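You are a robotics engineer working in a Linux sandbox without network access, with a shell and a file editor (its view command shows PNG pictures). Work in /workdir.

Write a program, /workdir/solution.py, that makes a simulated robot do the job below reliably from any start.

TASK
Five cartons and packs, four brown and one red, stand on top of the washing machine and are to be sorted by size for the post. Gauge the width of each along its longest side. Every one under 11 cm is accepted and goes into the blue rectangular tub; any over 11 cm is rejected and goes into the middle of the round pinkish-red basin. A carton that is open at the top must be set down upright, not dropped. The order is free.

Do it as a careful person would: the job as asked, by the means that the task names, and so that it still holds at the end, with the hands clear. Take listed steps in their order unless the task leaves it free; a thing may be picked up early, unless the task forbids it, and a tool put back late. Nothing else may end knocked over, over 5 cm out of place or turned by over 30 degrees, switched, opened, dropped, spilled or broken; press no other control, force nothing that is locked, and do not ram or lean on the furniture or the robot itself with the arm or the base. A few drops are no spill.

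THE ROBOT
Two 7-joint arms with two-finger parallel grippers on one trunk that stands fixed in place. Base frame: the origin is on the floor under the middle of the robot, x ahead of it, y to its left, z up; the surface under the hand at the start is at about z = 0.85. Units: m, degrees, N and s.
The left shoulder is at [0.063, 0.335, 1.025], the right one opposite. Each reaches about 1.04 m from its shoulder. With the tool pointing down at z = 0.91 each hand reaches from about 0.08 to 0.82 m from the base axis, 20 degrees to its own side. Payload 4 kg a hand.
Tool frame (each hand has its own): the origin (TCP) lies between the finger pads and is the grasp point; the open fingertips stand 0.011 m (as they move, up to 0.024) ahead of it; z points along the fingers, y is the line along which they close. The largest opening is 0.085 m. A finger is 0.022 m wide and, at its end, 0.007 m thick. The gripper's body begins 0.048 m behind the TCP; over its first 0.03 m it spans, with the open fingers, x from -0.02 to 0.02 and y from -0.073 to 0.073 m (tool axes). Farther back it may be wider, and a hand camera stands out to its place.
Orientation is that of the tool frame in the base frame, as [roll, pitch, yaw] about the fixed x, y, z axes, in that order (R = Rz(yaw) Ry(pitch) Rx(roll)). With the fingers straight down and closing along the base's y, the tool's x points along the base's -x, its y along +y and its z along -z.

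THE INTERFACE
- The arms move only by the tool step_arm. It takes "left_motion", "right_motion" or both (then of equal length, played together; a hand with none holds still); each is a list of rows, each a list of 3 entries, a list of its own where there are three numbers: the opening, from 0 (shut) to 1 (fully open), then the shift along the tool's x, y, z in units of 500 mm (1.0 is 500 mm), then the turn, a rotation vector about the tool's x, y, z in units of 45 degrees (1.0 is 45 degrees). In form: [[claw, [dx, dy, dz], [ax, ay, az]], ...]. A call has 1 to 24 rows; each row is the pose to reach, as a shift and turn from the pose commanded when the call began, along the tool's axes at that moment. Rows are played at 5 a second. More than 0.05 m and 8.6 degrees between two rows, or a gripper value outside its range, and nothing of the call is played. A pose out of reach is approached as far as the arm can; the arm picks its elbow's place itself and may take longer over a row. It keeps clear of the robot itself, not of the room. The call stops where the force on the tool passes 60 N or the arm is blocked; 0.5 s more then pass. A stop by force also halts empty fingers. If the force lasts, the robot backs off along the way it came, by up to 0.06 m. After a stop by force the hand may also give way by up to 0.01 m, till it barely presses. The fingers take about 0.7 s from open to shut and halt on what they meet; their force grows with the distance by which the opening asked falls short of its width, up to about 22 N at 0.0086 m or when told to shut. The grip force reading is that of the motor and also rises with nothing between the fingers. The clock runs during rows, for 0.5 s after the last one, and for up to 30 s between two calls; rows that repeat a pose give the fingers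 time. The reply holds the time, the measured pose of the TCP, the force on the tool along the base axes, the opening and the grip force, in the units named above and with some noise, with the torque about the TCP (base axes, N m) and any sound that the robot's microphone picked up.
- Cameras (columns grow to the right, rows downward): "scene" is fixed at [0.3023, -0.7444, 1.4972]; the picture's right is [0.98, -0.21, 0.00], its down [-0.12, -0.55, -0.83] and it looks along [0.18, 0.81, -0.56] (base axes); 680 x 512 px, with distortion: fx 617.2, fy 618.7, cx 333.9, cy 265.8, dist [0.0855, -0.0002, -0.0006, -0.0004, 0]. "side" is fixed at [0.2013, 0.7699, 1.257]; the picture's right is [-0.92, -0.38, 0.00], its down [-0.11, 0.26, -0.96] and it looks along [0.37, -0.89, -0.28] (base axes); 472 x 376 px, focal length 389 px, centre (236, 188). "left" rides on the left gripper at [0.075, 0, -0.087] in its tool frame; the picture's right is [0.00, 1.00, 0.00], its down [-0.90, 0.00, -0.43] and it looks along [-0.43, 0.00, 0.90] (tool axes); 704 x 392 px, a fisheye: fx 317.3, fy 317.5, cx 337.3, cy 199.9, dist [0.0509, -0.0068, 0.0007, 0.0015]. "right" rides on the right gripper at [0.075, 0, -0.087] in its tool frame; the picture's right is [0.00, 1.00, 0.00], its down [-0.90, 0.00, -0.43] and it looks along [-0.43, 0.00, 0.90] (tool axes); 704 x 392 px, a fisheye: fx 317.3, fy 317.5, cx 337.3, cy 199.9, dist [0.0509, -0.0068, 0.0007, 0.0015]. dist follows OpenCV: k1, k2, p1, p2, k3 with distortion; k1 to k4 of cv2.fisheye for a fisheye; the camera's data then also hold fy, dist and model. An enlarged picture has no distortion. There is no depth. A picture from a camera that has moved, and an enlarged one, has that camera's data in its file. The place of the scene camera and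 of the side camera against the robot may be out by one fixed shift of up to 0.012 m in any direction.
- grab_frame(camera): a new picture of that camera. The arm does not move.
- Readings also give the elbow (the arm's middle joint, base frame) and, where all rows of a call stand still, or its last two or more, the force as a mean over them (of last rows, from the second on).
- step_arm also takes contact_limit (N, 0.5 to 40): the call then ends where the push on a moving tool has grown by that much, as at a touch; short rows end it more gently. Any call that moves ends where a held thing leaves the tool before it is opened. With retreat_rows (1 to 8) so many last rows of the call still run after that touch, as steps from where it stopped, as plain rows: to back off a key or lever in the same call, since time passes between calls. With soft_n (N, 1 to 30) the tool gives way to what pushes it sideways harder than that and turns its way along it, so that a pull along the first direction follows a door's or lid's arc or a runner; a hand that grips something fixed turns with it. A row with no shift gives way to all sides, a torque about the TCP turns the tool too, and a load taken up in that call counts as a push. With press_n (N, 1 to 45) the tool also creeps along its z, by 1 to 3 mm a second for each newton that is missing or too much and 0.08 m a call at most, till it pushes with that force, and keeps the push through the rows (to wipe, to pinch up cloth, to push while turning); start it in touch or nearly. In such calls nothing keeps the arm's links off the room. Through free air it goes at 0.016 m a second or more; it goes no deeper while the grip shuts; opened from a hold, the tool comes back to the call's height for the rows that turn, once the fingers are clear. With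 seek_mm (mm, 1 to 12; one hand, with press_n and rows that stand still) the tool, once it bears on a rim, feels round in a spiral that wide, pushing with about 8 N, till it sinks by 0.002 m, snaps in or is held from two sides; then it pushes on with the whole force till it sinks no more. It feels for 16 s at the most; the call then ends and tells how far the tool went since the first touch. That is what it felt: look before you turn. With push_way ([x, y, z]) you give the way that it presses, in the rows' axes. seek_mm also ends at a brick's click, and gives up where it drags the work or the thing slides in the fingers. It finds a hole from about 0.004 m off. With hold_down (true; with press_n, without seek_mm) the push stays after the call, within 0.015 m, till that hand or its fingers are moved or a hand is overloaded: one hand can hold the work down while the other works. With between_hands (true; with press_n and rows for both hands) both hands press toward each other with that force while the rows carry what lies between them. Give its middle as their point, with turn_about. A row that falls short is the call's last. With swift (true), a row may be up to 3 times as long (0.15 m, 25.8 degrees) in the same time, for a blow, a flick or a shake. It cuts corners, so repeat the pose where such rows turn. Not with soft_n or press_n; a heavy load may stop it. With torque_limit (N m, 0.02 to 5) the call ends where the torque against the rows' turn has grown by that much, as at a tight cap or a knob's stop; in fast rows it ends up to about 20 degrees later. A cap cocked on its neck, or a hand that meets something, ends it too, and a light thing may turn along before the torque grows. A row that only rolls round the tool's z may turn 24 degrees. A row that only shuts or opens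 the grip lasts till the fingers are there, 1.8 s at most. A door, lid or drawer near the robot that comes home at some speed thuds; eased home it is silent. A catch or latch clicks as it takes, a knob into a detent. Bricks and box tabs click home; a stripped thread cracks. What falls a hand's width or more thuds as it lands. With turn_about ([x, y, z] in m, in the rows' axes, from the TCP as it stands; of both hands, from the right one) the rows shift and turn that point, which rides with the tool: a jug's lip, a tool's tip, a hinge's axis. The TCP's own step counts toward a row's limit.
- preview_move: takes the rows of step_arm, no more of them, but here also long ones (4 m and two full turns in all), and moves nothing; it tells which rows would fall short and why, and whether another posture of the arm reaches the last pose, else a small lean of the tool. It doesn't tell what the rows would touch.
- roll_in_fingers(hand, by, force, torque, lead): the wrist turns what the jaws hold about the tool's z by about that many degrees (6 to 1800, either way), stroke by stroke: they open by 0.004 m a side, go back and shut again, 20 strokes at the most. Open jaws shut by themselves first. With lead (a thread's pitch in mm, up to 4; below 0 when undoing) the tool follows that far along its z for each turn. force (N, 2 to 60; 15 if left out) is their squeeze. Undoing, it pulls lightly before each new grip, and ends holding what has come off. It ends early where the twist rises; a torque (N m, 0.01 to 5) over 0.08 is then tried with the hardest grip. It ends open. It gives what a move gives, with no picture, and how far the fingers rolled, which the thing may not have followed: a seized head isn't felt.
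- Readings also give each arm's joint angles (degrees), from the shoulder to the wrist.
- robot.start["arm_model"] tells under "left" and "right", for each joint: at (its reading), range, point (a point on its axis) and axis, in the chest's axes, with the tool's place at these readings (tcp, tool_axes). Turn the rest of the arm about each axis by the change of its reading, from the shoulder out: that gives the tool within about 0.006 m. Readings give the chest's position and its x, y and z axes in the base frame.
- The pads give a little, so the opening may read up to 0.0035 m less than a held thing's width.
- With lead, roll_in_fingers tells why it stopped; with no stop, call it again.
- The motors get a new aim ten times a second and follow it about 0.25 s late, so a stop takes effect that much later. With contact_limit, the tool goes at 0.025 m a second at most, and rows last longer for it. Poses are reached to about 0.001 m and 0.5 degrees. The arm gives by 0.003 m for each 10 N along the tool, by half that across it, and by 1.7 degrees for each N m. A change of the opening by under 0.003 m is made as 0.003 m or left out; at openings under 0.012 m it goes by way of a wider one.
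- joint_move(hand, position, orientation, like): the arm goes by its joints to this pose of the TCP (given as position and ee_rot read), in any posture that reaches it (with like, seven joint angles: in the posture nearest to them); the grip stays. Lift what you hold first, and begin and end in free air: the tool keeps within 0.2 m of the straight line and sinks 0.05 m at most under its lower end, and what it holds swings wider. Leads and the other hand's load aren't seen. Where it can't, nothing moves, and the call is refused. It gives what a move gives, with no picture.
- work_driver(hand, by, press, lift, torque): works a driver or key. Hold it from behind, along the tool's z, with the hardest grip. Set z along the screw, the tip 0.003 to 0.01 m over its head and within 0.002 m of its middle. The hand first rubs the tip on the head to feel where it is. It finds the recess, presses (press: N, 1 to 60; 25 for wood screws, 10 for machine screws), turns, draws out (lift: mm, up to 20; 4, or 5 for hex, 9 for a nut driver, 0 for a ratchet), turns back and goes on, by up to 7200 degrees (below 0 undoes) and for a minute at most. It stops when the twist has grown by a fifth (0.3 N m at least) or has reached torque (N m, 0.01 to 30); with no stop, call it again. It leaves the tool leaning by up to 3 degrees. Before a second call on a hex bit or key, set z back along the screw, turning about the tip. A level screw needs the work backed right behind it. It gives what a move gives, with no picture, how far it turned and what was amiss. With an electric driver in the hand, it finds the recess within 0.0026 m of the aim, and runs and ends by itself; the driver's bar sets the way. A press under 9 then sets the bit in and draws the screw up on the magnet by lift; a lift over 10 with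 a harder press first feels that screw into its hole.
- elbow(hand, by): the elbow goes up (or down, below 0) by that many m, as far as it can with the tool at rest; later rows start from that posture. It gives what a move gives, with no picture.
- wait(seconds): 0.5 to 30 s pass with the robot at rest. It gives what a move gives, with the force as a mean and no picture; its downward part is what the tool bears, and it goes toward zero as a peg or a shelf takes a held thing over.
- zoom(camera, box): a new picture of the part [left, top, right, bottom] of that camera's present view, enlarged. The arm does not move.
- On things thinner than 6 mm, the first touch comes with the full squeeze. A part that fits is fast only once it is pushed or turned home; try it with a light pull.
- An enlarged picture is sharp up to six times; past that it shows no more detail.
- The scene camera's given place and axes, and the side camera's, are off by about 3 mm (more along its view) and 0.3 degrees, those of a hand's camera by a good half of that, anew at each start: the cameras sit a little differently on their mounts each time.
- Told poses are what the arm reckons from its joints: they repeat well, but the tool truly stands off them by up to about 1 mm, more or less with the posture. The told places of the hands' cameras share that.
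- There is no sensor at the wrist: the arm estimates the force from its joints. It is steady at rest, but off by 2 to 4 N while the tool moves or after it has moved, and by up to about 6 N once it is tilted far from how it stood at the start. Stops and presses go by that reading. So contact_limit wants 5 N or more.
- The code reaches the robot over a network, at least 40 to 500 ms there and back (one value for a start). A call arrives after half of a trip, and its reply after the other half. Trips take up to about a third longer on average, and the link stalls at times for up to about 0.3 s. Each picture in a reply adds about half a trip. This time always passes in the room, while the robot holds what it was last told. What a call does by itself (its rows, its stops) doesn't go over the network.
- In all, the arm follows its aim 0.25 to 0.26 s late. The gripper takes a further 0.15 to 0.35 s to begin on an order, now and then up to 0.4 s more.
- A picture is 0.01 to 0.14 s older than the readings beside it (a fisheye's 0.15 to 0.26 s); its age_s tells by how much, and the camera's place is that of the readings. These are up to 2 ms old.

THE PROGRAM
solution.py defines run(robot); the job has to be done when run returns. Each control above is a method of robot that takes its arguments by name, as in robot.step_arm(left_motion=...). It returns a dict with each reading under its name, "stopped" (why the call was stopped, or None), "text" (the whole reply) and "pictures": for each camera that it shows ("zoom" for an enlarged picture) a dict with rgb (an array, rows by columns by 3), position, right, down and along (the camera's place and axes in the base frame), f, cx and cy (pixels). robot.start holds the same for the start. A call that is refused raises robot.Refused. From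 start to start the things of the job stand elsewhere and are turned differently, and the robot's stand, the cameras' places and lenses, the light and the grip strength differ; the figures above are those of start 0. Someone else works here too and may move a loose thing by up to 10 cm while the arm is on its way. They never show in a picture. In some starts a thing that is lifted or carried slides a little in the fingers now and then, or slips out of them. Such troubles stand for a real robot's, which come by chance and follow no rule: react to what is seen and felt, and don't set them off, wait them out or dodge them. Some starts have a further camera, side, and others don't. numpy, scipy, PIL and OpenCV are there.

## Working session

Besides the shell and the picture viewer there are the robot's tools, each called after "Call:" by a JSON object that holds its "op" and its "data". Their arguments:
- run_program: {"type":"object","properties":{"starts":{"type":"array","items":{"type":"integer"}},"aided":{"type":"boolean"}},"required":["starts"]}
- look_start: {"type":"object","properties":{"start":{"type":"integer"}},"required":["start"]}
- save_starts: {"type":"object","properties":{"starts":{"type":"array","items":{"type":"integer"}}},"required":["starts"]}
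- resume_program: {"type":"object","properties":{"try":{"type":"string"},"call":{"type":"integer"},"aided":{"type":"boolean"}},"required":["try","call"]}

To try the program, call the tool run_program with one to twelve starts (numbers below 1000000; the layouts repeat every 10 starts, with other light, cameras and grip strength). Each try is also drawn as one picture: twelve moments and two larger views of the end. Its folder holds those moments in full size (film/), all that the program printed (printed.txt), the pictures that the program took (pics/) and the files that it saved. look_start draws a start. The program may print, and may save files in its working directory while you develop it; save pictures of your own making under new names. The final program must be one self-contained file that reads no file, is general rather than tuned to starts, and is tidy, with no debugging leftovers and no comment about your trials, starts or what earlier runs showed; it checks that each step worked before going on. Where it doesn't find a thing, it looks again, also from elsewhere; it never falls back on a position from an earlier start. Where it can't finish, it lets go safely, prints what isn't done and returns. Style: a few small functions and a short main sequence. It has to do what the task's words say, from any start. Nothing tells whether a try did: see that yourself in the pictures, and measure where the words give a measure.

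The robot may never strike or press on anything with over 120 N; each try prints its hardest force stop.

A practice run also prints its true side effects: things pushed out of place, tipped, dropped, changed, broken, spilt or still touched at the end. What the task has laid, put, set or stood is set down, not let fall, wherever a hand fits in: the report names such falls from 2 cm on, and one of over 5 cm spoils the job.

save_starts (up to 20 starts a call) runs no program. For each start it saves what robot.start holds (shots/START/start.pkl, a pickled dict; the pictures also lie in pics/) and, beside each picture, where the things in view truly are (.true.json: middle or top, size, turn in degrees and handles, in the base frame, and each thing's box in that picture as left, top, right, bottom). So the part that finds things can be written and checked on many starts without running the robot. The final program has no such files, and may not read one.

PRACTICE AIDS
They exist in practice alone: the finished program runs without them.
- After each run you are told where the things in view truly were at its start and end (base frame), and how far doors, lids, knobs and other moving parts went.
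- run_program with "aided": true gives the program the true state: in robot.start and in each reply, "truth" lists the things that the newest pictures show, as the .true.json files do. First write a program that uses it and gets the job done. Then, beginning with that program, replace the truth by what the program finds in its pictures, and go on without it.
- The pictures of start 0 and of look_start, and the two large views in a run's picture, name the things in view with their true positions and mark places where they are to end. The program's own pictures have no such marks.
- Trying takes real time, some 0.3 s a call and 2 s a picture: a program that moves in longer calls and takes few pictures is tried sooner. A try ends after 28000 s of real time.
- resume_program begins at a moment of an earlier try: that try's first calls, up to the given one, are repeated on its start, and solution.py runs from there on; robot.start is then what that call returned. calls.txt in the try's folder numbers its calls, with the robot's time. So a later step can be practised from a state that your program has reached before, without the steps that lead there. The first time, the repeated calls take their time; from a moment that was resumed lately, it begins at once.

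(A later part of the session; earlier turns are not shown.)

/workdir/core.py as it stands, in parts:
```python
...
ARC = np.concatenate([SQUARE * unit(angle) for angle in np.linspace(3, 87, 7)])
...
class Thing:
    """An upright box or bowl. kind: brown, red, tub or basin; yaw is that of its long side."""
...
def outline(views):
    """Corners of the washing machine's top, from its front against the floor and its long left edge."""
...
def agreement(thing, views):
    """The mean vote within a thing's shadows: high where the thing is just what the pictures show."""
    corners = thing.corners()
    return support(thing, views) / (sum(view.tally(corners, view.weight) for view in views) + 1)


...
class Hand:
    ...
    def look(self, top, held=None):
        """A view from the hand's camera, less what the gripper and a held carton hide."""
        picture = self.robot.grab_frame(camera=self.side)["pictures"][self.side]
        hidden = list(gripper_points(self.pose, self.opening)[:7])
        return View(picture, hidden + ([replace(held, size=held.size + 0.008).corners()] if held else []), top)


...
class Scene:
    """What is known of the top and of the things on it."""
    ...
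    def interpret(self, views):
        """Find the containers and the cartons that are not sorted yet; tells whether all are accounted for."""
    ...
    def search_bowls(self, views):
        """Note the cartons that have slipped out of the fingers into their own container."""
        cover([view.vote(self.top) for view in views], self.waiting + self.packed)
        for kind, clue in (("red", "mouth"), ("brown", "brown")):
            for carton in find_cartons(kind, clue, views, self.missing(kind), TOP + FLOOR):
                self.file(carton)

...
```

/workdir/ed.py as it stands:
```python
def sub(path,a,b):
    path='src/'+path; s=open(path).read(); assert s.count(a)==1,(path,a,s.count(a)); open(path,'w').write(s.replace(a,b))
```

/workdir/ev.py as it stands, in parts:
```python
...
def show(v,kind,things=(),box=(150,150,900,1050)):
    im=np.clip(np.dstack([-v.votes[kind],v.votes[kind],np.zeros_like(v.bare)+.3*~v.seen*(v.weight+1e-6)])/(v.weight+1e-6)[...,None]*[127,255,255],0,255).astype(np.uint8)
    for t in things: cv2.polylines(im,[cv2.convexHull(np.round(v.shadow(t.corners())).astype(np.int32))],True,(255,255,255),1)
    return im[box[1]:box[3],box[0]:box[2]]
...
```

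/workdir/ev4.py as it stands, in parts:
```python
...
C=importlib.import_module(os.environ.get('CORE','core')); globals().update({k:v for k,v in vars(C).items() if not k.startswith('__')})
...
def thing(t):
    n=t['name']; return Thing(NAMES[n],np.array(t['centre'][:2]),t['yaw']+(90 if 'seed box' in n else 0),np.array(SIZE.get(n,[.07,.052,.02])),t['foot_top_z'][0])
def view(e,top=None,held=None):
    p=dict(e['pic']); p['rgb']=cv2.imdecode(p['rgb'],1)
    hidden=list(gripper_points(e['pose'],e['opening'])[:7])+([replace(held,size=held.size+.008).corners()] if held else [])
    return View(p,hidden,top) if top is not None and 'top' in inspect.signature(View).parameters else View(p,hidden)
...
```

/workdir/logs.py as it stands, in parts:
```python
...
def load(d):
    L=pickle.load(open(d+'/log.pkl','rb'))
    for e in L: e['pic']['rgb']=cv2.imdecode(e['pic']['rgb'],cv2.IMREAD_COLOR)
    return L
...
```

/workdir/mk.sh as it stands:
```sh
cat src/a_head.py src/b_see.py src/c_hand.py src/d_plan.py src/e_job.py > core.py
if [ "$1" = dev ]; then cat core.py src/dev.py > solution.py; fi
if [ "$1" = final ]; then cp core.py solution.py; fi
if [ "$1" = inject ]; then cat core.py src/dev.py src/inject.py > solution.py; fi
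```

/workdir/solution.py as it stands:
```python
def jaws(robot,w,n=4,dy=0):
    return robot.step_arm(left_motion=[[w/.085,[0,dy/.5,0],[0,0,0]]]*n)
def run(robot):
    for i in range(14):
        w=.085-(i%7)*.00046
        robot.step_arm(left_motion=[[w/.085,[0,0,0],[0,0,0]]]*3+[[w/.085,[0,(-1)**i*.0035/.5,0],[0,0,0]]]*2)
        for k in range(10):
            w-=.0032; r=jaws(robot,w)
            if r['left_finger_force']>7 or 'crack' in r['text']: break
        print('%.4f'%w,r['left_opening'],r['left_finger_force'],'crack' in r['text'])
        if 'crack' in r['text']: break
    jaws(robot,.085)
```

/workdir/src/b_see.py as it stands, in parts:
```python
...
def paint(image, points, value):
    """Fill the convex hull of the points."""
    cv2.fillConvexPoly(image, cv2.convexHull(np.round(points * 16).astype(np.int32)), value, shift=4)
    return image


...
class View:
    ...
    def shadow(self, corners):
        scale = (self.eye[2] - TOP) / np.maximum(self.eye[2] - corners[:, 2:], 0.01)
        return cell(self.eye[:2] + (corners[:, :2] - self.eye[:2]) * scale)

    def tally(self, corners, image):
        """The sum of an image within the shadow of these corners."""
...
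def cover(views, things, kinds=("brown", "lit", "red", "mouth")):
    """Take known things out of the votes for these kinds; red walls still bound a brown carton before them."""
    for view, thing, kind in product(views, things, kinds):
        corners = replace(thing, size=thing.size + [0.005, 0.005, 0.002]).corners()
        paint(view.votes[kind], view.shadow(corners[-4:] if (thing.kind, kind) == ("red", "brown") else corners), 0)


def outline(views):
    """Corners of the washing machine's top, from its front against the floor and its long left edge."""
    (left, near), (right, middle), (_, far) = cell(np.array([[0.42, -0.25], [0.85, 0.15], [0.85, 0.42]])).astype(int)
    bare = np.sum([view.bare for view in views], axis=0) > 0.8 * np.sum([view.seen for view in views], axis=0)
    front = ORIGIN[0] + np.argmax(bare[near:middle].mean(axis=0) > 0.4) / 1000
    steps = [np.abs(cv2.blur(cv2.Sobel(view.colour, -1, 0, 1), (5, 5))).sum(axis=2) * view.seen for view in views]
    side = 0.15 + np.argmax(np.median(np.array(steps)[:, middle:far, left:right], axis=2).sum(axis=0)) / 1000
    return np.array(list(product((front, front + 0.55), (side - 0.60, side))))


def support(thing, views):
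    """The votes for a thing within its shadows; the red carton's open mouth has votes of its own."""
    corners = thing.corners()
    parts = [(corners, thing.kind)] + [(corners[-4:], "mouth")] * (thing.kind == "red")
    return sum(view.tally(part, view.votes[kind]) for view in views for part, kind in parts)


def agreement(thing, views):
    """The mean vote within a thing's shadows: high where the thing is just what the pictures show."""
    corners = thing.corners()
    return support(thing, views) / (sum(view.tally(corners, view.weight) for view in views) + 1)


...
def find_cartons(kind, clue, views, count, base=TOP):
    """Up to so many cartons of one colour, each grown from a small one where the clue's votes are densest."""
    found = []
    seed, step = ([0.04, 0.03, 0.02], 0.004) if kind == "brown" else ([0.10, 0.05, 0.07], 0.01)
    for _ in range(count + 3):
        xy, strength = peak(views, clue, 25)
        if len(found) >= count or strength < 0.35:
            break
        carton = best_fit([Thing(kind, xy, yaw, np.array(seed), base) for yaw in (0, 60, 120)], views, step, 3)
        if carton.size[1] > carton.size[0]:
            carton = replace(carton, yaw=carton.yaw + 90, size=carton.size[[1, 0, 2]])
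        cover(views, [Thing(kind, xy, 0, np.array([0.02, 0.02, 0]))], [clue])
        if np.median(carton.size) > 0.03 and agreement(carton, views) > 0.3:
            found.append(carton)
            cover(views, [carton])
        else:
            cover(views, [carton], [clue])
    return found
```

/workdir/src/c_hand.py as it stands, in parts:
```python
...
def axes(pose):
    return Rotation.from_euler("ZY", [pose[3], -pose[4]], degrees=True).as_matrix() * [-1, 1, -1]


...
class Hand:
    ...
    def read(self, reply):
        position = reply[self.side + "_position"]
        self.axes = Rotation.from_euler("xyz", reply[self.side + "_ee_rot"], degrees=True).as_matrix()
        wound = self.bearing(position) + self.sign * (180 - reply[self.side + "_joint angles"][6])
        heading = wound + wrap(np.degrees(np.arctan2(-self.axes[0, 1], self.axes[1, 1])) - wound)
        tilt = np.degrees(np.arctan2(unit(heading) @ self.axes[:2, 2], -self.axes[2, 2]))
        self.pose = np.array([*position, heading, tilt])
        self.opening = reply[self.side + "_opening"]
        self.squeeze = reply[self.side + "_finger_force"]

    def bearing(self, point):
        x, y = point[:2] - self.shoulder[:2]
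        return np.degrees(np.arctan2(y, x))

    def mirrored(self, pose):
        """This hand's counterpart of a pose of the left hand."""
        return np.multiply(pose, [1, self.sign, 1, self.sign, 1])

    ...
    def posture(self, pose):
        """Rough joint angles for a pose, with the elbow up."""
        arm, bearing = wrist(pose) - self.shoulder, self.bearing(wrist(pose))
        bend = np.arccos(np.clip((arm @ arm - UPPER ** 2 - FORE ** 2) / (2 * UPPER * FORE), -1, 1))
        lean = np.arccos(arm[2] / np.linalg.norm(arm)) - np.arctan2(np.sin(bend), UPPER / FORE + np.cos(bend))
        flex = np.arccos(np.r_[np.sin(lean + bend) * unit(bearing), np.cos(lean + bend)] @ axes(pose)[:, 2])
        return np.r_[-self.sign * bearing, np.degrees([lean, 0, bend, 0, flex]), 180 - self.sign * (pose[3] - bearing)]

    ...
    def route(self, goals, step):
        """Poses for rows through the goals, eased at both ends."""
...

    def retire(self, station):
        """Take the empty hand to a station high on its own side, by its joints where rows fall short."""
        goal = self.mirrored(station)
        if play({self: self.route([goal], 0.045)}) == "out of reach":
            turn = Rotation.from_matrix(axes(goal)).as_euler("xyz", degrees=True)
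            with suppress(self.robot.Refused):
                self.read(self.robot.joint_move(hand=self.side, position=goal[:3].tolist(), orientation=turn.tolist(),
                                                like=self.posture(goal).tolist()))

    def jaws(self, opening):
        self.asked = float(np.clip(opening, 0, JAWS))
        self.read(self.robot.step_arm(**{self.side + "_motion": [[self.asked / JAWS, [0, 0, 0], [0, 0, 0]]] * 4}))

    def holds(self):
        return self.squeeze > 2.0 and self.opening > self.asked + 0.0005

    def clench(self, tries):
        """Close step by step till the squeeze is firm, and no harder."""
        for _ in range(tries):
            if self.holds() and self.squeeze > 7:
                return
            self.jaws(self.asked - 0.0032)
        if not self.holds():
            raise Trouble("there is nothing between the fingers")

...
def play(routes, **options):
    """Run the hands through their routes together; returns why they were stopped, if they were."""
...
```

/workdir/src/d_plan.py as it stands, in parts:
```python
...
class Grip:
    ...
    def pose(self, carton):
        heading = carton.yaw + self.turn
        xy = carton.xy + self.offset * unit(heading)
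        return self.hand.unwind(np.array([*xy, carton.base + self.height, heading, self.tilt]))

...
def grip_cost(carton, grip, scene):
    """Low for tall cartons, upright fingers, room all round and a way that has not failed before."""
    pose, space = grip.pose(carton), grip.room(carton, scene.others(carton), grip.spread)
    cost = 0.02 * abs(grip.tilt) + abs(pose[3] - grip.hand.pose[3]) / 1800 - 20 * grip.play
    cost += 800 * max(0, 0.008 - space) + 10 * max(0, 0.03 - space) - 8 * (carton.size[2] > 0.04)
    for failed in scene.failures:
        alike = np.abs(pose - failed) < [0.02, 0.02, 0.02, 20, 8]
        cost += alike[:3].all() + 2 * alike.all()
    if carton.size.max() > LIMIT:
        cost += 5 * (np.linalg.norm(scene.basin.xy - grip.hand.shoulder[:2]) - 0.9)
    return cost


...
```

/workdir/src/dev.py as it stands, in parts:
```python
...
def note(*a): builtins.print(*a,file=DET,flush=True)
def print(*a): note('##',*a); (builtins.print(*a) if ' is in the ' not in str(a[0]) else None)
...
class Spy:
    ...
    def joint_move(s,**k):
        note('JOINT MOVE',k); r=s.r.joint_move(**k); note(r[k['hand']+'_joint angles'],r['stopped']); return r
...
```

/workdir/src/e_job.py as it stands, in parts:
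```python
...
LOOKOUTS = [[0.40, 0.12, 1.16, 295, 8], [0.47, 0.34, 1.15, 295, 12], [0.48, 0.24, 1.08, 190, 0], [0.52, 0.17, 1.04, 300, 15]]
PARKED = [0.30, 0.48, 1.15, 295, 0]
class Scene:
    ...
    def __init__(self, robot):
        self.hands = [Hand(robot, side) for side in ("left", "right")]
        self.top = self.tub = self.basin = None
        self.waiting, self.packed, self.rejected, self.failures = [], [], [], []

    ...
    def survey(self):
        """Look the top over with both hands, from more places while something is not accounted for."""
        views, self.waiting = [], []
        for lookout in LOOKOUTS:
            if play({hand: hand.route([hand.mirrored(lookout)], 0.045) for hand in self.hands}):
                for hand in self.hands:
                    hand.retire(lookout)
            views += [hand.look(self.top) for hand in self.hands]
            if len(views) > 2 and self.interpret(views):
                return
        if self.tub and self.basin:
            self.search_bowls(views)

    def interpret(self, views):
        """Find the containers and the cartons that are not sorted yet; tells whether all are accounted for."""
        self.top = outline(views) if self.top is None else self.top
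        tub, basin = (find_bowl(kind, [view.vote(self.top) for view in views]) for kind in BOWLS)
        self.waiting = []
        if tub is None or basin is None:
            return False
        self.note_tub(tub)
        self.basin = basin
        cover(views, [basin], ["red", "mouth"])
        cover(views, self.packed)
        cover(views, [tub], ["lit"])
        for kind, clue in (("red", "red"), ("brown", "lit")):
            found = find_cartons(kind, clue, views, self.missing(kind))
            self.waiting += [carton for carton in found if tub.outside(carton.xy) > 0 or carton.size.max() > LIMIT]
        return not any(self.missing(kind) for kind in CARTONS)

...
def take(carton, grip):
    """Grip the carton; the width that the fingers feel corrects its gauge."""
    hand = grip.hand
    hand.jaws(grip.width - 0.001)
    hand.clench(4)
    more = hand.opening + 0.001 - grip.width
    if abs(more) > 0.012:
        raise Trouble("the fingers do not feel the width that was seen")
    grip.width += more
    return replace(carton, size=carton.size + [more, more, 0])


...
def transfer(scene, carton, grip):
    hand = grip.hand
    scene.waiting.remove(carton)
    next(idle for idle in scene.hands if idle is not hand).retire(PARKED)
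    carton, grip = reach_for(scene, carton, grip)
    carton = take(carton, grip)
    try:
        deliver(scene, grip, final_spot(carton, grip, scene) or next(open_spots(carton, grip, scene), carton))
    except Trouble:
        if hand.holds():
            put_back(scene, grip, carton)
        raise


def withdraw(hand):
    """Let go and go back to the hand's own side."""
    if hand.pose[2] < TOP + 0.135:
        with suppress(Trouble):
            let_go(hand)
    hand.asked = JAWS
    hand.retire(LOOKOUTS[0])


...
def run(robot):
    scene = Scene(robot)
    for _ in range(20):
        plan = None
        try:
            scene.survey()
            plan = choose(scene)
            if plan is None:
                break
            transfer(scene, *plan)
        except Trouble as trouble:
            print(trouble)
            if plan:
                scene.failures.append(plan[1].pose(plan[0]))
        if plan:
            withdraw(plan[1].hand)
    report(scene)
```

View /workdir/my/a.png

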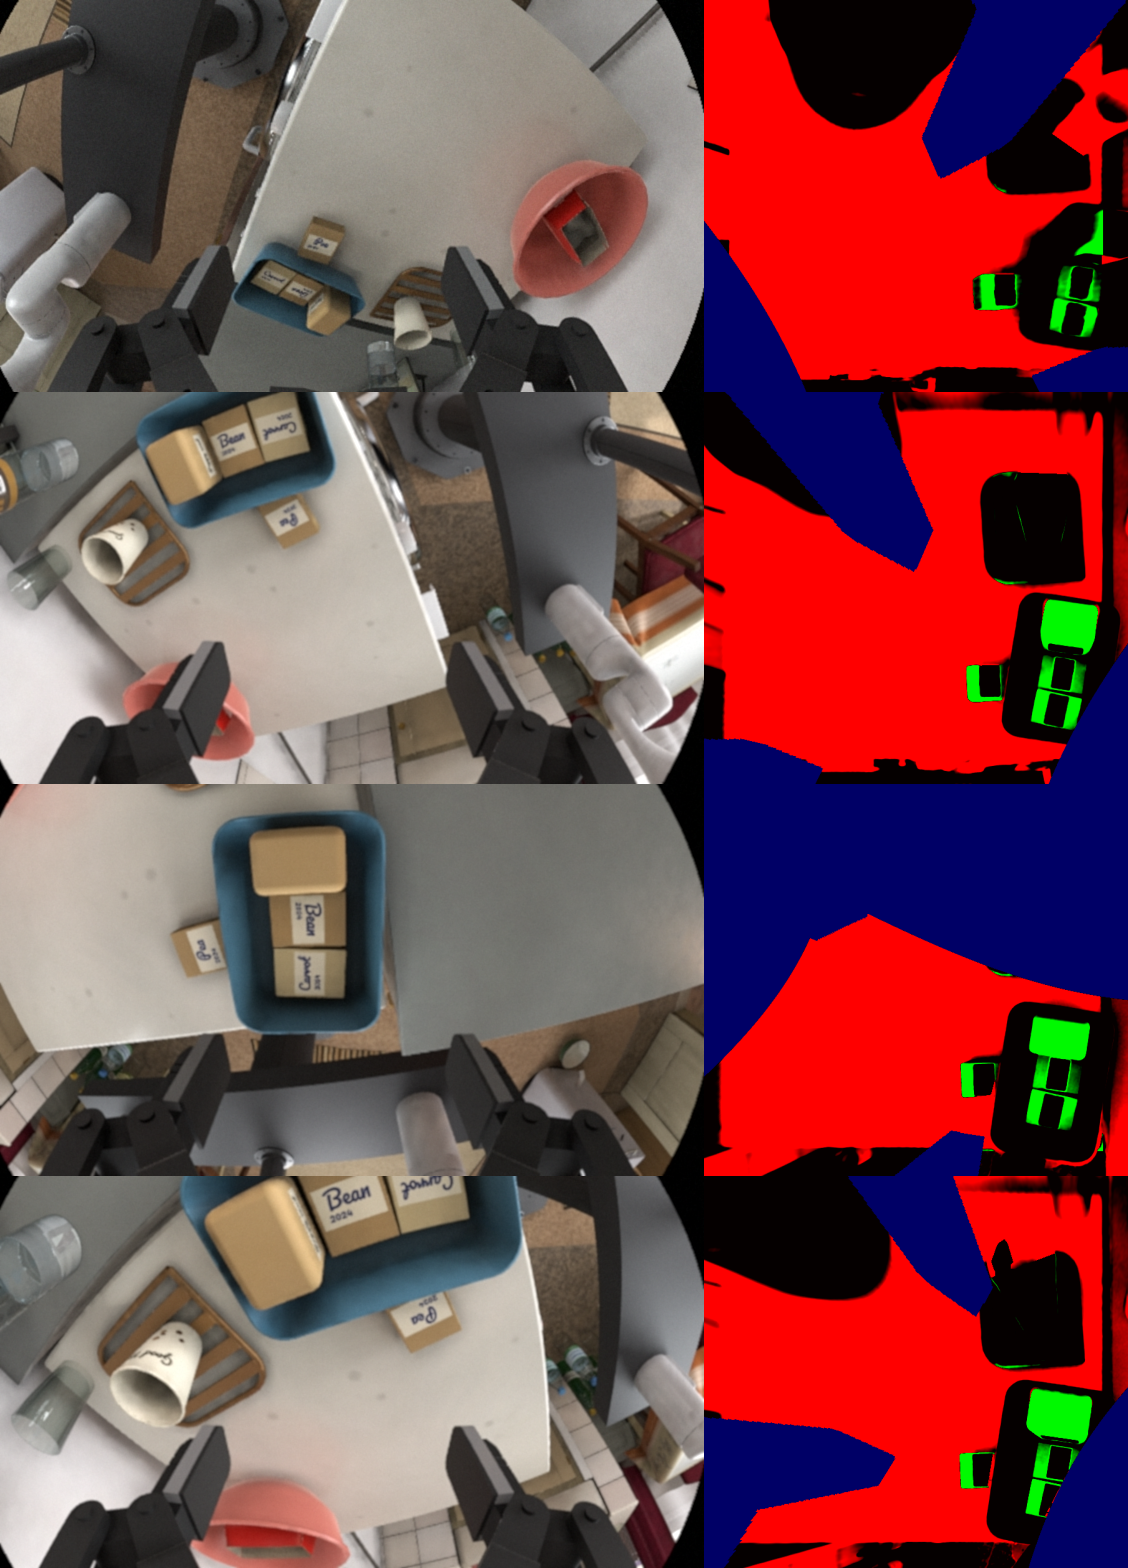

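```bash
cd /workdir && cat > v11.py <<'E'
"""trace the last survey (8 views) of a run offline"""
from ev4 import *
bf=C.best_fit
def best_fit(g,V,step,sides=0):
    r=bf(g,V,step,sides)
    if sides: print('   seed',g[0].xy*100,'->',r.xy*100,'yaw %.0f'%r.yaw,r.size*1000,'agree %.2f'%C.agreement(r,V))
    return r
C.best_fit=best_fit
L=pickle.load(open('runs/%s/log.pkl'%sys.argv[1],'rb')); end=int(sys.argv[2]) if int(sys.argv[2])>0 else len(L)
top=outline([view(e) for e in L[:4]]); T={k:thing(t) for k,t in L[end-1]['truth'].items()}
for k,t in T.items(): print(k,t.xy*100,t.yaw,t.base,L[end-1]['truth'][k]['tilt'])
s=Scene.__new__(Scene); s.top=top; s.tub=T['plastic tub']; s.basin=T['plastic basin']; s.waiting=[]
known=[t for k,t in T.items() if any(a in k for a in sys.argv[3:])]
s.packed=[t for t in known if t.kind=='brown']; s.rejected=[t for t in known if t.kind=='red']
V=[view(e,top) for e in L[end-8:end]]
for n in(4,6,8):
    print(n,'views'); ok=s.interpret(V[:n]); print('  ->',ok,len(s.waiting))
print('search'); s.search_bowls(V)
E
python v11.py 017_start52 0 tea bean poppy; python v11.py 017_start55 0 tea bean poppy pea
```

```text
tea box [80.8 11.9] -16.0 0.866 0
plastic basin [80.8 11.9] 0.0 0.85 0
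bean seed box [ 48.6 -21.3] 261.0 0.854 0
plastic tub [ 48.2 -20.9] 171.0 0.85 0
pea seed box [ 47.6 -10.4] 92.0 0.85 0
carrot seed box [ 43.2 -20.4] 78.0 0.854 0
poppy seed parcel [ 54.3 -22. ] -98.0 0.854 0
4 views
   seed [46.3 -9.5] -> [ 47.4 -10.1] yaw 90 [54.5 47.3 26.8] agree 0.35
  -> False 1
6 views
   seed [ 47.9 -10. ] -> [ 47.4 -10.1] yaw 90 [53.6 46.9 28. ] agree 0.32
  -> False 1
8 views
   seed [ 47.9 -10. ] -> [47.4 -8.6] yaw -0 [49.5 24.9 26.5] agree 0.46
  -> False 0
search
   seed [ 44.  -17.5] -> [ 43.2 -20.5] yaw -11 [52.8 71.1 26.2] agree 0.38
   seed [ 65.2 -12.3] -> [ 71.5 -16.3] yaw 93 [127.3 152.3  13. ] agree 0.23
   seed [49.  -8.7] -> [47.4 -8.6] yaw 90 [28.1 50.  19.5] agree 0.49
   seed [ 65.8 -23.8] -> [ 65.  -23.2] yaw 100 [35.6 15.7 13. ] agree 0.05
tea box [80.5 -0.6] 19.0 0.861 4
plastic basin [80.4 -0.7] -85.0 0.85 0
bean seed box [ 47.8 -30.9] 267.0 0.854 0
plastic tub [ 47.1 -30.9] 176.0 0.85 0
pea seed box [ 41.4 -30.5] 266.0 0.854 0
carrot seed box [ 46.9 -30.8] 86.0 0.874 0
poppy seed parcel [ 53.1 -31.3] -93.0 0.854 0
4 views
  -> False 0
6 views
  -> False 0
8 views
  -> False 0
search
   seed [ 65.1 -22.2] -> [ 71.1 -25.8] yaw 2 [149.1 126.9  13. ] agree 0.22
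   seed [ 65.6 -33.5] -> [ 66.2 -32.8] yaw 5 [43.1 24.2 13. ] agree 0.05
```

```bash
cd /workdir && python - <<'E'
from ed import sub
# seeing
sub('b_see.py','''    """The mean vote within a thing's shadows: high where the thing is just what the pictures show."""
    corners = thing.corners()
    return support(thing, views) / (sum(view.tally(corners, view.weight) for view in views) + 1)''',
'''    """The mean vote within what shows of a thing's shadows: high where it is just what the pictures show."""
    shown = sum(view.tally(thing.corners(), view.weight * (view.votes[thing.kind] != 0)) for view in views)
    return support(thing, views) / (shown + 100)''')
sub('b_see.py','''        cover(views, [Thing(kind, xy, 0, np.array([0.02, 0.02, 0]))], [clue])
        if np.median(carton.size) > 0.03 and agreement(carton, views) > 0.3:
            found.append(carton)
            cover(views, [carton])
        else:
            cover(views, [carton], [clue])
''','''        if np.median(carton.size) > 0.03 and agreement(carton, views) > 0.3:
            found.append(carton)
            cover(views, [carton])
        cover(views, [carton, Thing(kind, xy, 0, np.array([0.02, 0.02, 0]))], [clue])
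''')
sub('b_see.py','''def outline(views):''','''def cover_behind(views, bowls):
    """Take the part of the top that a container hides out of the votes for brown."""
    for view, bowl in product(views, bowls):
        corners = bowl.corners()
        shown = paint(np.ones_like(view.weight), view.shadow(corners), 0)
        view.votes["brown"] *= paint(shown, view.shadow(corners[:len(ARC)]), 1)


def outline(views):''')
sub('e_job.py','''        cover(views, [tub], ["lit"])
''','''        cover(views, [tub], ["lit"])
        cover_behind(views, [tub, basin])
''')
# hands
sub('c_hand.py','''        wound = self.bearing(position) + self.sign * (180 - reply[self.side + "_joint angles"][6])
''','''        self.joints = reply[self.side + "_joint angles"]
        wound = self.bearing(position) + self.sign * (180 - self.joints[6])
''')
sub('c_hand.py','''    def retire(self, station):
        """Take the empty hand to a station high on its own side, by its joints where rows fall short."""
        goal = self.mirrored(station)
        if play({self: self.route([goal], 0.045)}) == "out of reach":
            turn = Rotation.from_matrix(axes(goal)).as_euler("xyz", degrees=True)
            with suppress(self.robot.Refused):
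                self.read(self.robot.joint_move(hand=self.side, position=goal[:3].tolist(), orientation=turn.tolist(),
                                                like=self.posture(goal).tolist()))
''','''    def swing(self, goal):
        """Go by the joints to a pose in free air, with the elbow up."""
        turn = Rotation.from_matrix(axes(goal)).as_euler("xyz", degrees=True)
        with suppress(self.robot.Refused):
            self.read(self.robot.joint_move(hand=self.side, position=goal[:3].tolist(), orientation=turn.tolist(),
                                            like=self.posture(goal).tolist()))
''')
sub('c_hand.py','''        """Close step by step till the squeeze is firm, and no harder."""
        for _ in range(tries):
            if self.holds() and self.squeeze > 7:''','''        """Close in small steps, which cannot crush a carton, till the squeeze is firm."""
        for _ in range(tries):
            if self.holds() and self.squeeze > 5:''')
s=open('src/c_hand.py').read()+'''

def retire(hands, station):
    """Take empty hands to a station high on their own sides; an arm that falls short or is twisted is set right."""
    stopped = play({hand: hand.route([hand.mirrored(station)], 0.045) for hand in hands})
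    for hand in hands:
        if stopped == "out of reach" or (not stopped and abs(hand.joints[2]) > 50):
            hand.swing(hand.mirrored(station))

'''
open('src/c_hand.py','w').write(s)
# job
sub('e_job.py','''            if play({hand: hand.route([hand.mirrored(lookout)], 0.045) for hand in self.hands}):
                for hand in self.hands:
                    hand.retire(lookout)
''','''            retire(self.hands, lookout)
''')
sub('e_job.py','''    next(idle for idle in scene.hands if idle is not hand).retire(PARKED)''','''    scene.tried.append(grip.pose(carton))
    retire([idle for idle in scene.hands if idle is not hand], PARKED)''')
sub('e_job.py','''    hand.retire(LOOKOUTS[0])''','''    retire([hand], LOOKOUTS[0])''')
sub('e_job.py','''    hand.jaws(grip.width - 0.001)
    hand.clench(4)
''','''    hand.clench(12)
''')
sub('e_job.py','''            if plan:
                scene.failures.append(plan[1].pose(plan[0]))
''','')
sub('e_job.py','self.failures','self.tried')
sub('d_plan.py','''    for failed in scene.failures:
        alike = np.abs(pose - failed) < [0.02, 0.02, 0.02, 20, 8]
        cost += alike[:3].all() + 2 * alike.all()''','''    for tried in scene.tried:
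        alike = np.abs(pose - tried) < [0.02, 0.02, 0.02, 20, 8]
        cost += alike[:3].all() + 0.8 * alike.all()''')
sub('d_plan.py','that has not failed before','that was not tried before')
E
sh mk.sh; python v11.py 017_start52 0 tea bean poppy | tail -12; python ev4.py new 2 00 01
```

```text
4 views
   seed [46.3 -9.5] -> [ 47.4 -10.5] yaw 91 [61.4 47.7 24.9] agree 0.45
  -> False 1
6 views
   seed [ 47.9 -10. ] -> [ 47.5 -10.4] yaw 90 [62.4 47.1 24.6] agree 0.41
  -> False 1
8 views
   seed [ 47.9 -10. ] -> [ 47.5 -10.4] yaw 92 [62.1 48.8 25.7] agree 0.37
  -> False 1
search
   seed [ 44.  -17.5] -> [ 43.2 -20.5] yaw 79 [70.8 52.5 26.4] agree 0.42
a brown carton of 7.1 cm is in the tub
MISSED runs/008_start23 0 carrot seed box
MISSED runs/017_start53 21 carrot seed box
004_start0 12 carrot seed box [  0.1  -0.4  -0.1  -5.3 -10.3   3. ]
007_start0 0 poppy seed parcel [  1.5  -2.7   0.7 -10.5  -5.4   3. ]
008_start23 0 poppy seed parcel [ -3.9  30.3  10.9  64.4   0.4 -13. ]
008_start30 0 plastic basin [ 8.6  0.3 -0.   0.   0.   0. ]
008_start30 9 plastic basin [ 8.   0.8 -0.   0.   0.   0. ]
012_start39 8 tea box [ -3.2   1.9  -0.1 -10.2  -1.7   2.4]
016_start40 0 poppy seed parcel [ -1.8  -0.2   1.7  -2.1  -2.5 -10.6]
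016_start45 9 plastic basin [ 7.  -2.8  0.   0.   0.   0. ]
017_start53 21 plastic basin [-8.7 -2.  -0.   0.   0.   0. ]
017_start53 21 tea box [  8.2  -4.7   3.2 -19.2  36.3  38.4]
017_start53 21 poppy seed parcel [ -0.4  33.2  11.1  63.2   7.9 -19.6]
plastic tub    88 mean [ 0.2 -1.5 -0.1  0.   0.   0. ] sd [1.4 1.2 0.7 0.  0.  0. ] min [-2.8 -4.  -2.4  0.   0.   0. ] max [4.2 1.4 1.5 0.  0.  0. ]
plastic basin  88 mean [ 1.5 -0.1  0.   0.   0.   0. ] sd [3.1 2.5 0.  0.  0.  0. ] min [-8.7 -6.1 -0.   0.   0.   0. ] max [ 8.6  6.5 -0.   0.   0.   0. ]
tea box        86 mean [-0.7 -0.9 -0.  -6.3 -1.9  4.8] sd [2.  2.9 0.6 2.2 4.5 4. ] min [ -4.3  -5.5  -1.2 -19.2  -7.4   0.3] max [ 8.2  4.8  3.2 -1.3 36.3 38.4]
poppy          61 mean [-0.6 -0.1  0.1 -2.8 -3.9 -2.7] sd [ 1.4  6.1  2.2 12.4  2.3  3.7] min [ -3.9  -4.2  -2.3 -10.5  -8.1 -19.6] max [ 2.3 33.2 11.1 64.4  7.9  3. ]
seed box       262 mean [-0.3 -1.  -0.1 -1.6 -2.  -1.6] sd [1.6 1.8 0.5 2.3 2.  3.1] min [ -4.   -5.3  -1.9  -8.3 -10.3  -7. ] max [5.2 4.  1.4 6.  4.4 5.9]
```

```bash
cd /workdir && cat core.py src/dev.py > solution.py && cat >> solution.py <<'E'
def _run(robot):
    s=Scene(robot)
    for lookout in LOOKOUTS+[[0.56,0.13,1.02,290,0]]:
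        retire(s.hands,lookout); note(lookout,[np.round(h.joints).tolist() for h in s.hands])
        survey(s)
def survey(s):
    for h in s.hands: h.look(None)
E
```

```text
(no output)
```

Call:
{"op": "run_program", "data": {"starts": [23,53,63,73,83,42,60,67], "aided": true}}

```text
start 23: the program ran to its end; ended at 28 s after 16 calls; force stops 0; side effects: none; picture: runs/024_start23/film.png
truly, at the start (base frame, m): tea box middle [0.51, -0.114, 0.889], turned -56.0 degrees; plastic basin middle [0.827, -0.046, 0.899], turned 90.0 degrees; bean seed box middle [0.442, 0.181, 0.86], turned 48.0 degrees; plastic tub middle [0.448, -0.301, 0.877], turned 16.0 degrees; pea seed box middle [0.609, 0.164, 0.86], turned -79.0 degrees; carrot seed box middle [0.612, 0.04, 0.86], turned -107.0 degrees; poppy seed parcel middle [0.617, -0.047, 0.884], turned -90.0 degrees; washing machine program dial middle [0.351, -0.073, 0.776], turned to -0.0 degrees (shut 0.0, open 315.0); paper cup middle [0.69, -0.285, 0.898], turned -10.0 degrees; washing machine start button middle [0.359, -0.333, 0.76], slid to -0.0 (shut 0.0, open 0.002); metal trivet middle [0.725, -0.265, 0.854], turned 4.0 degrees; bottle cap middle [0.72, -0.438, 1.064], turned -20.0 degrees; washing machine soap drawer middle [0.442, 0.108, 0.77], slid to 0.0 (shut 0.0, open 0.2); small water bottle middle [0.72, -0.438, 0.964], turned -20.0 degrees
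truly, at the end (base frame, m): tea box middle [0.51, -0.114, 0.889], turned -56.0 degrees; plastic basin middle [0.827, -0.046, 0.899], turned 90.0 degrees; bean seed box middle [0.442, 0.181, 0.86], turned 48.0 degrees; plastic tub middle [0.448, -0.301, 0.877], turned 16.0 degrees; pea seed box middle [0.609, 0.164, 0.86], turned -79.0 degrees; carrot seed box middle [0.612, 0.04, 0.86], turned -107.0 degrees; poppy seed parcel middle [0.617, -0.047, 0.884], turned -90.0 degrees; paper cup middle [0.69, -0.285, 0.898], turned -10.0 degrees; metal trivet middle [0.725, -0.265, 0.854], turned 4.0 degrees; washing machine soap drawer middle [0.442, 0.108, 0.77], slid to 0.0 (shut 0.0, open 0.2); washing machine program dial middle [0.351, -0.073, 0.776], turned to -0.0 degrees (shut 0.0, open 315.0); bottle cap middle [0.72, -0.438, 1.064], turned -20.0 degrees; small water bottle middle [0.72, -0.438, 0.964], turned -20.0 degrees; washing machine start button middle [0.359, -0.333, 0.76], slid to -0.0 (shut 0.0, open 0.002); drinking glass middle [0.875, -0.33, 0.9], turned 0.0 degrees
truly, parts that move: washing machine program dial turns from 0 (shut) to 315 (open) degrees: -0 at the start, -0 to -0 on the way, -0 at the end; washing machine start button slides from 0 (shut) to 2 (open) mm: -0 at the start, -0 to -0 on the way, -0 at the end; washing machine soap drawer slides from 0 (shut) to 200 (open) mm: 0 at the start, 0 to 0 on the way, 0 at the end

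start 53: the program ran to its end; ended at 31 s after 17 calls; force stops 0; side effects: none; picture: runs/024_start53/film.png
truly, at the start (base frame, m): tea box middle [0.51, -0.114, 0.889], turned -56.0 degrees; plastic basin middle [0.827, -0.046, 0.899], turned 90.0 degrees; bean seed box middle [0.442, 0.181, 0.86], turned 48.0 degrees; plastic tub middle [0.448, -0.301, 0.877], turned 16.0 degrees; pea seed box middle [0.609, 0.164, 0.86], turned -79.0 degrees; carrot seed box middle [0.612, 0.04, 0.86], turned -107.0 degrees; poppy seed parcel middle [0.617, -0.047, 0.884], turned -90.0 degrees; bottle cap middle [0.72, -0.438, 1.064], turned -20.0 degrees; paper cup middle [0.69, -0.285, 0.898], turned -10.0 degrees; washing machine program dial middle [0.351, -0.073, 0.776], turned to -0.0 degrees (shut 0.0, open 315.0); washing machine soap drawer middle [0.442, 0.108, 0.77], slid to 0.0 (shut 0.0, open 0.2); small water bottle middle [0.72, -0.438, 0.964], turned -20.0 degrees
truly, at the end (base frame, m): tea box middle [0.51, -0.114, 0.889], turned -56.0 degrees; plastic basin middle [0.827, -0.046, 0.899], turned 90.0 degrees; bean seed box middle [0.442, 0.181, 0.86], turned 48.0 degrees; plastic tub middle [0.448, -0.301, 0.877], turned 16.0 degrees; pea seed box middle [0.609, 0.164, 0.86], turned -79.0 degrees; carrot seed box middle [0.612, 0.04, 0.86], turned -107.0 degrees; poppy seed parcel middle [0.617, -0.047, 0.884], turned -90.0 degrees; paper cup middle [0.69, -0.285, 0.898], turned -10.0 degrees; metal trivet middle [0.725, -0.265, 0.854], turned 4.0 degrees; washing machine soap drawer middle [0.442, 0.108, 0.77], slid to 0.0 (shut 0.0, open 0.2); washing machine program dial middle [0.351, -0.073, 0.776], turned to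 -0.0 degrees (shut 0.0, open 315.0); bottle cap middle [0.72, -0.438, 1.064], turned -20.0 degrees; small water bottle middle [0.72, -0.438, 0.964], turned -20.0 degrees; drinking glass middle [0.875, -0.33, 0.9], turned 0.0 degrees
truly, parts that move: washing machine program dial turns from 0 (shut) to 315 (open) degrees: -0 at the start, -0 to -0 on the way, -0 at the end; washing machine soap drawer slides from 0 (shut) to 200 (open) mm: 0 at the start, 0 to 0 on the way, 0 at the end

start 63: the program ran to its end; ended at 25 s after 16 calls; force stops 0; side effects: none; picture: runs/024_start63/film.png
truly, at the start (base frame, m): tea box middle [0.51, -0.114, 0.889], turned -56.0 degrees; plastic basin middle [0.827, -0.046, 0.899], turned 90.0 degrees; bean seed box middle [0.442, 0.181, 0.86], turned 48.0 degrees; plastic tub middle [0.448, -0.301, 0.877], turned 16.0 degrees; pea seed box middle [0.609, 0.164, 0.86], turned -79.0 degrees; carrot seed box middle [0.612, 0.04, 0.86], turned -107.0 degrees; poppy seed parcel middle [0.617, -0.047, 0.884], turned -90.0 degrees; washing machine soap drawer middle [0.442, 0.108, 0.77], slid to 0.0 (shut 0.0, open 0.2); washing machine program dial middle [0.351, -0.073, 0.776], turned to -0.0 degrees (shut 0.0, open 315.0); washing machine power button middle [0.359, -0.228, 0.76], slid to -0.0 (shut 0.0, open 0.002)
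truly, at the end (base frame, m): tea box middle [0.51, -0.114, 0.889], turned -56.0 degrees; plastic basin middle [0.827, -0.046, 0.899], turned 90.0 degrees; bean seed box middle [0.442, 0.181, 0.86], turned 48.0 degrees; plastic tub middle [0.448, -0.301, 0.877], turned 16.0 degrees; pea seed box middle [0.609, 0.164, 0.86], turned -79.0 degrees; carrot seed box middle [0.612, 0.04, 0.86], turned -107.0 degrees; poppy seed parcel middle [0.617, -0.047, 0.884], turned -90.0 degrees; paper cup middle [0.69, -0.285, 0.898], turned -10.0 degrees; metal trivet middle [0.725, -0.265, 0.854], turned 4.0 degrees; washing machine soap drawer middle [0.442, 0.108, 0.77], slid to 0.0 (shut 0.0, open 0.2); washing machine program dial middle [0.351, -0.073, 0.776], turned to -0.0 degrees (shut 0.0, open 315.0); washing machine power button middle [0.359, -0.228, 0.76], slid to -0.0 (shut 0.0, open 0.002); bottle cap middle [0.72, -0.438, 1.064], turned -20.0 degrees; small water bottle middle [0.72, -0.438, 0.964], turned -20.0 degrees; washing machine start button middle [0.359, -0.333, 0.76], slid to -0.0 (shut 0.0, open 0.002); drinking glass middle [0.875, -0.33, 0.9], turned 0.0 degrees
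truly, parts that move: washing machine soap drawer slides from 0 (shut) to 200 (open) mm: 0 at the start, 0 to 0 on the way, 0 at the end; washing machine program dial turns from 0 (shut) to 315 (open) degrees: -0 at the start, -0 to -0 on the way, -0 at the end; washing machine power button slides from 0 (shut) to 2 (open) mm: -0 at the start, -0 to -0 on the way, -0 at the end; washing machine start button slides from 0 (shut) to 2 (open) mm: -0 at the start, -0 to -0 on the way, -0 at the end

start 73: the program ran to its end; ended at 26 s after 16 calls; force stops 0; side effects: none; picture: runs/024_start73/film.png
truly, at the start (base frame, m): tea box middle [0.51, -0.114, 0.889], turned -56.0 degrees; plastic basin middle [0.827, -0.046, 0.899], turned 90.0 degrees; bean seed box middle [0.442, 0.181, 0.86], turned 48.0 degrees; plastic tub middle [0.448, -0.301, 0.877], turned 16.0 degrees; pea seed box middle [0.609, 0.164, 0.86], turned -79.0 degrees; carrot seed box middle [0.612, 0.04, 0.86], turned -107.0 degrees; poppy seed parcel middle [0.617, -0.047, 0.884], turned -90.0 degrees; washing machine soap drawer middle [0.442, 0.108, 0.77], slid to 0.0 (shut 0.0, open 0.2); washing machine program dial middle [0.351, -0.073, 0.776], turned to -0.0 degrees (shut 0.0, open 315.0)
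truly, at the end (base frame, m): tea box middle [0.51, -0.114, 0.889], turned -56.0 degrees; plastic basin middle [0.827, -0.046, 0.899], turned 90.0 degrees; bean seed box middle [0.442, 0.181, 0.86], turned 48.0 degrees; plastic tub middle [0.448, -0.301, 0.877], turned 16.0 degrees; pea seed box middle [0.609, 0.164, 0.86], turned -79.0 degrees; carrot seed box middle [0.612, 0.04, 0.86], turned -107.0 degrees; poppy seed parcel middle [0.617, -0.047, 0.884], turned -90.0 degrees; paper cup middle [0.69, -0.285, 0.898], turned -10.0 degrees; metal trivet middle [0.725, -0.265, 0.854], turned 4.0 degrees; washing machine soap drawer middle [0.442, 0.108, 0.77], slid to 0.0 (shut 0.0, open 0.2); washing machine program dial middle [0.351, -0.073, 0.776], turned to -0.0 degrees (shut 0.0, open 315.0); washing machine power button middle [0.359, -0.228, 0.76], slid to -0.0 (shut 0.0, open 0.002); bottle cap middle [0.72, -0.438, 1.064], turned -20.0 degrees; small water bottle middle [0.72, -0.438, 0.964], turned -20.0 degrees; washing machine start button middle [0.359, -0.333, 0.76], slid to -0.0 (shut 0.0, open 0.002); drinking glass middle [0.875, -0.33, 0.9], turned 0.0 degrees
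truly, parts that move: washing machine soap drawer slides from 0 (shut) to 200 (open) mm: 0 at the start, 0 to 0 on the way, 0 at the end; washing machine program dial turns from 0 (shut) to 315 (open) degrees: -0 at the start, -0 to -0 on the way, -0 at the end; washing machine power button slides from 0 (shut) to 2 (open) mm: -0 at the start, -0 to -0 on the way, -0 at the end; washing machine start button slides from 0 (shut) to 2 (open) mm: -0 at the start, -0 to -0 on the way, -0 at the end

start 83: the program ran to its end; ended at 32 s after 17 calls; force stops 0; side effects: none; picture: runs/024_start83/film.png
truly, at the start (base frame, m): tea box middle [0.51, -0.114, 0.889], turned -56.0 degrees; plastic basin middle [0.827, -0.046, 0.899], turned 90.0 degrees; bean seed box middle [0.442, 0.181, 0.86], turned 48.0 degrees; plastic tub middle [0.448, -0.301, 0.877], turned 16.0 degrees; pea seed box middle [0.609, 0.164, 0.86], turned -79.0 degrees; carrot seed box middle [0.612, 0.04, 0.86], turned -107.0 degrees; poppy seed parcel middle [0.617, -0.047, 0.884], turned -90.0 degrees; washing machine program dial middle [0.351, -0.073, 0.776], turned to -0.0 degrees (shut 0.0, open 315.0); washing machine soap drawer middle [0.442, 0.108, 0.77], slid to 0.0 (shut 0.0, open 0.2)
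truly, at the end (base frame, m): tea box middle [0.51, -0.114, 0.889], turned -56.0 degrees; plastic basin middle [0.827, -0.046, 0.899], turned 90.0 degrees; bean seed box middle [0.442, 0.181, 0.86], turned 48.0 degrees; plastic tub middle [0.448, -0.301, 0.877], turned 16.0 degrees; pea seed box middle [0.609, 0.164, 0.86], turned -79.0 degrees; carrot seed box middle [0.612, 0.04, 0.86], turned -107.0 degrees; poppy seed parcel middle [0.617, -0.047, 0.884], turned -90.0 degrees; paper cup middle [0.69, -0.285, 0.898], turned -10.0 degrees; metal trivet middle [0.725, -0.265, 0.854], turned 4.0 degrees; washing machine soap drawer middle [0.442, 0.108, 0.77], slid to 0.0 (shut 0.0, open 0.2); washing machine program dial middle [0.351, -0.073, 0.776], turned to -0.0 degrees (shut 0.0, open 315.0); bottle cap middle [0.72, -0.438, 1.064], turned -20.0 degrees; small water bottle middle [0.72, -0.438, 0.964], turned -20.0 degrees; drinking glass middle [0.875, -0.33, 0.9], turned 0.0 degrees
truly, parts that move: washing machine program dial turns from 0 (shut) to 315 (open) degrees: -0 at the start, -0 to -0 on the way, -0 at the end; washing machine soap drawer slides from 0 (shut) to 200 (open) mm: 0 at the start, 0 to 0 on the way, 0 at the end

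start 42: the program ran to its end; ended at 34 s after 18 calls; force stops 0; side effects: none; picture: runs/024_start42/film.png
truly, at the start (base frame, m): tea box middle [0.517, -0.047, 0.889], turned -7.0 degrees; plastic basin middle [0.805, 0.12, 0.899], turned 0.0 degrees; bean seed box middle [0.513, 0.2, 0.86], turned -161.0 degrees; plastic tub middle [0.482, -0.209, 0.877], turned 171.0 degrees; pea seed box middle [0.628, 0.279, 0.86], turned 24.0 degrees; carrot seed box middle [0.639, 0.139, 0.86], turned -13.0 degrees; poppy seed parcel middle [0.538, 0.054, 0.884], turned -125.0 degrees; washing machine soap drawer middle [0.442, 0.208, 0.77], slid to 0.0 (shut 0.0, open 0.2); washing machine program dial middle [0.351, 0.027, 0.776], turned to -0.0 degrees (shut 0.0, open 315.0); bottle cap middle [0.72, -0.338, 1.064], turned -20.0 degrees; paper cup middle [0.69, -0.185, 0.898], turned -10.0 degrees
truly, at the end (base frame, m): tea box middle [0.517, -0.047, 0.889], turned -7.0 degrees; plastic basin middle [0.805, 0.12, 0.899], turned 0.0 degrees; bean seed box middle [0.513, 0.2, 0.86], turned -161.0 degrees; plastic tub middle [0.482, -0.209, 0.877], turned 171.0 degrees; pea seed box middle [0.628, 0.279, 0.86], turned 24.0 degrees; carrot seed box middle [0.639, 0.139, 0.86], turned -13.0 degrees; poppy seed parcel middle [0.538, 0.054, 0.884], turned -125.0 degrees; paper cup middle [0.69, -0.185, 0.898], turned -10.0 degrees; metal trivet middle [0.725, -0.165, 0.854], turned 4.0 degrees; bottle cap middle [0.72, -0.338, 1.064], turned -20.0 degrees; small water bottle middle [0.72, -0.338, 0.964], turned -20.0 degrees; washing machine soap drawer middle [0.442, 0.208, 0.77], slid to 0.0 (shut 0.0, open 0.2); washing machine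 program dial middle [0.351, 0.027, 0.776], turned to -0.0 degrees (shut 0.0, open 315.0); drinking glass middle [0.875, -0.23, 0.9], turned 0.0 degrees
truly, parts that move: washing machine soap drawer slides from 0 (shut) to 200 (open) mm: 0 at the start, 0 to 0 on the way, 0 at the end; washing machine program dial turns from 0 (shut) to 315 (open) degrees: -0 at the start, -0 to -0 on the way, -0 at the end

start 60: the program ran to its end; ended at 28 s after 16 calls; force stops 0; side effects: none; picture: runs/024_start60/film.png
truly, at the start (base frame, m): tea box middle [0.476, -0.089, 0.889], turned 156.0 degrees; plastic basin middle [0.806, 0.021, 0.899], turned -85.0 degrees; bean seed box middle [0.492, 0.082, 0.86], turned -166.0 degrees; plastic tub middle [0.49, -0.23, 0.877], turned 0.0 degrees; pea seed box middle [0.563, 0.227, 0.86], turned 1.0 degrees; carrot seed box middle [0.614, 0.053, 0.86], turned -90.0 degrees; poppy seed parcel middle [0.395, 0.079, 0.884], turned 73.0 degrees; washing machine program dial middle [0.351, -0.023, 0.776], turned to -0.0 degrees (shut 0.0, open 315.0)
truly, at the end (base frame, m): tea box middle [0.476, -0.089, 0.889], turned 156.0 degrees; plastic basin middle [0.806, 0.021, 0.899], turned -85.0 degrees; bean seed box middle [0.492, 0.082, 0.86], turned -166.0 degrees; plastic tub middle [0.49, -0.23, 0.877], turned 0.0 degrees; pea seed box middle [0.563, 0.227, 0.86], turned 1.0 degrees; carrot seed box middle [0.614, 0.053, 0.86], turned -90.0 degrees; poppy seed parcel middle [0.395, 0.079, 0.884], turned 73.0 degrees; paper cup middle [0.69, -0.235, 0.898], turned -10.0 degrees; metal trivet middle [0.725, -0.215, 0.854], turned 4.0 degrees; washing machine soap drawer middle [0.442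, 0.158, 0.77], slid to 0.0 (shut 0.0, open 0.2); bottle cap middle [0.72, -0.388, 1.064], turned -20.0 degrees; small water bottle middle [0.72, -0.388, 0.964], turned -20.0 degrees; washing machine program dial middle [0.351, -0.023, 0.776], turned to -0.0 degrees (shut 0.0, open 315.0); drinking glass middle [0.875, -0.28, 0.9], turned 0.0 degrees
truly, parts that move: washing machine program dial turns from 0 (shut) to 315 (open) degrees: -0 at the start, -0 to -0 on the way, -0 at the end; washing machine soap drawer slides from 0 (shut) to 200 (open) mm: 0 at the start, 0 to 0 on the way, 0 at the end

start 67: the program ran to its end; ended at 28 s after 16 calls; force stops 0; side effects: none; picture: runs/024_start67/film.png
truly, at the start (base frame, m): tea box middle [0.54, -0.02, 0.889], turned 0.0 degrees; plastic basin middle [0.852, 0.201, 0.899], turned 94.0 degrees; bean seed box middle [0.534, 0.212, 0.86], turned 10.0 degrees; plastic tub middle [0.56, -0.162, 0.877], turned 9.0 degrees; pea seed box middle [0.625, 0.265, 0.86], turned 94.0 degrees; carrot seed box middle [0.717, -0.02, 0.86], turned -107.0 degrees; poppy seed parcel middle [0.501, 0.078, 0.884], turned -55.0 degrees; washing machine soap drawer middle [0.492, 0.208, 0.77], slid to 0.0 (shut 0.0, open 0.2); washing machine program dial middle [0.401, 0.027, 0.776], turned to -0.0 degrees (shut 0.0, open 315.0)
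truly, at the end (base frame, m): tea box middle [0.54, -0.02, 0.889], turned 0.0 degrees; plastic basin middle [0.852, 0.201, 0.899], turned 94.0 degrees; bean seed box middle [0.534, 0.212, 0.86], turned 10.0 degrees; plastic tub middle [0.56, -0.162, 0.877], turned 9.0 degrees; pea seed box middle [0.625, 0.265, 0.86], turned 94.0 degrees; carrot seed box middle [0.717, -0.02, 0.86], turned -107.0 degrees; poppy seed parcel middle [0.501, 0.078, 0.884], turned -55.0 degrees; paper cup middle [0.74, -0.185, 0.898], turned -10.0 degrees; washing machine soap drawer middle [0.492, 0.208, 0.77], slid to 0.0 (shut 0.0, open 0.2); metal trivet middle [0.775, -0.165, 0.854], turned 4.0 degrees; bottle cap middle [0.77, -0.338, 1.064], turned -20.0 degrees; small water bottle middle [0.77, -0.338, 0.964], turned -20.0 degrees; washing machine program dial middle [0.401, 0.027, 0.776], turned to -0.0 degrees (shut 0.0, open 315.0); drinking glass middle [0.925, -0.23, 0.9], turned 0.0 degrees
truly, parts that move: washing machine soap drawer slides from 0 (shut) to 200 (open) mm: 0 at the start, 0 to 0 on the way, 0 at the end; washing machine program dial turns from 0 (shut) to 315 (open) degrees: -0 at the start, -0 to -0 on the way, -0 at the end; washing machine start button slides from 0 (shut) to 2 (open) mm: -0 at the start, -0 to -0 on the way, -0 at the end
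```

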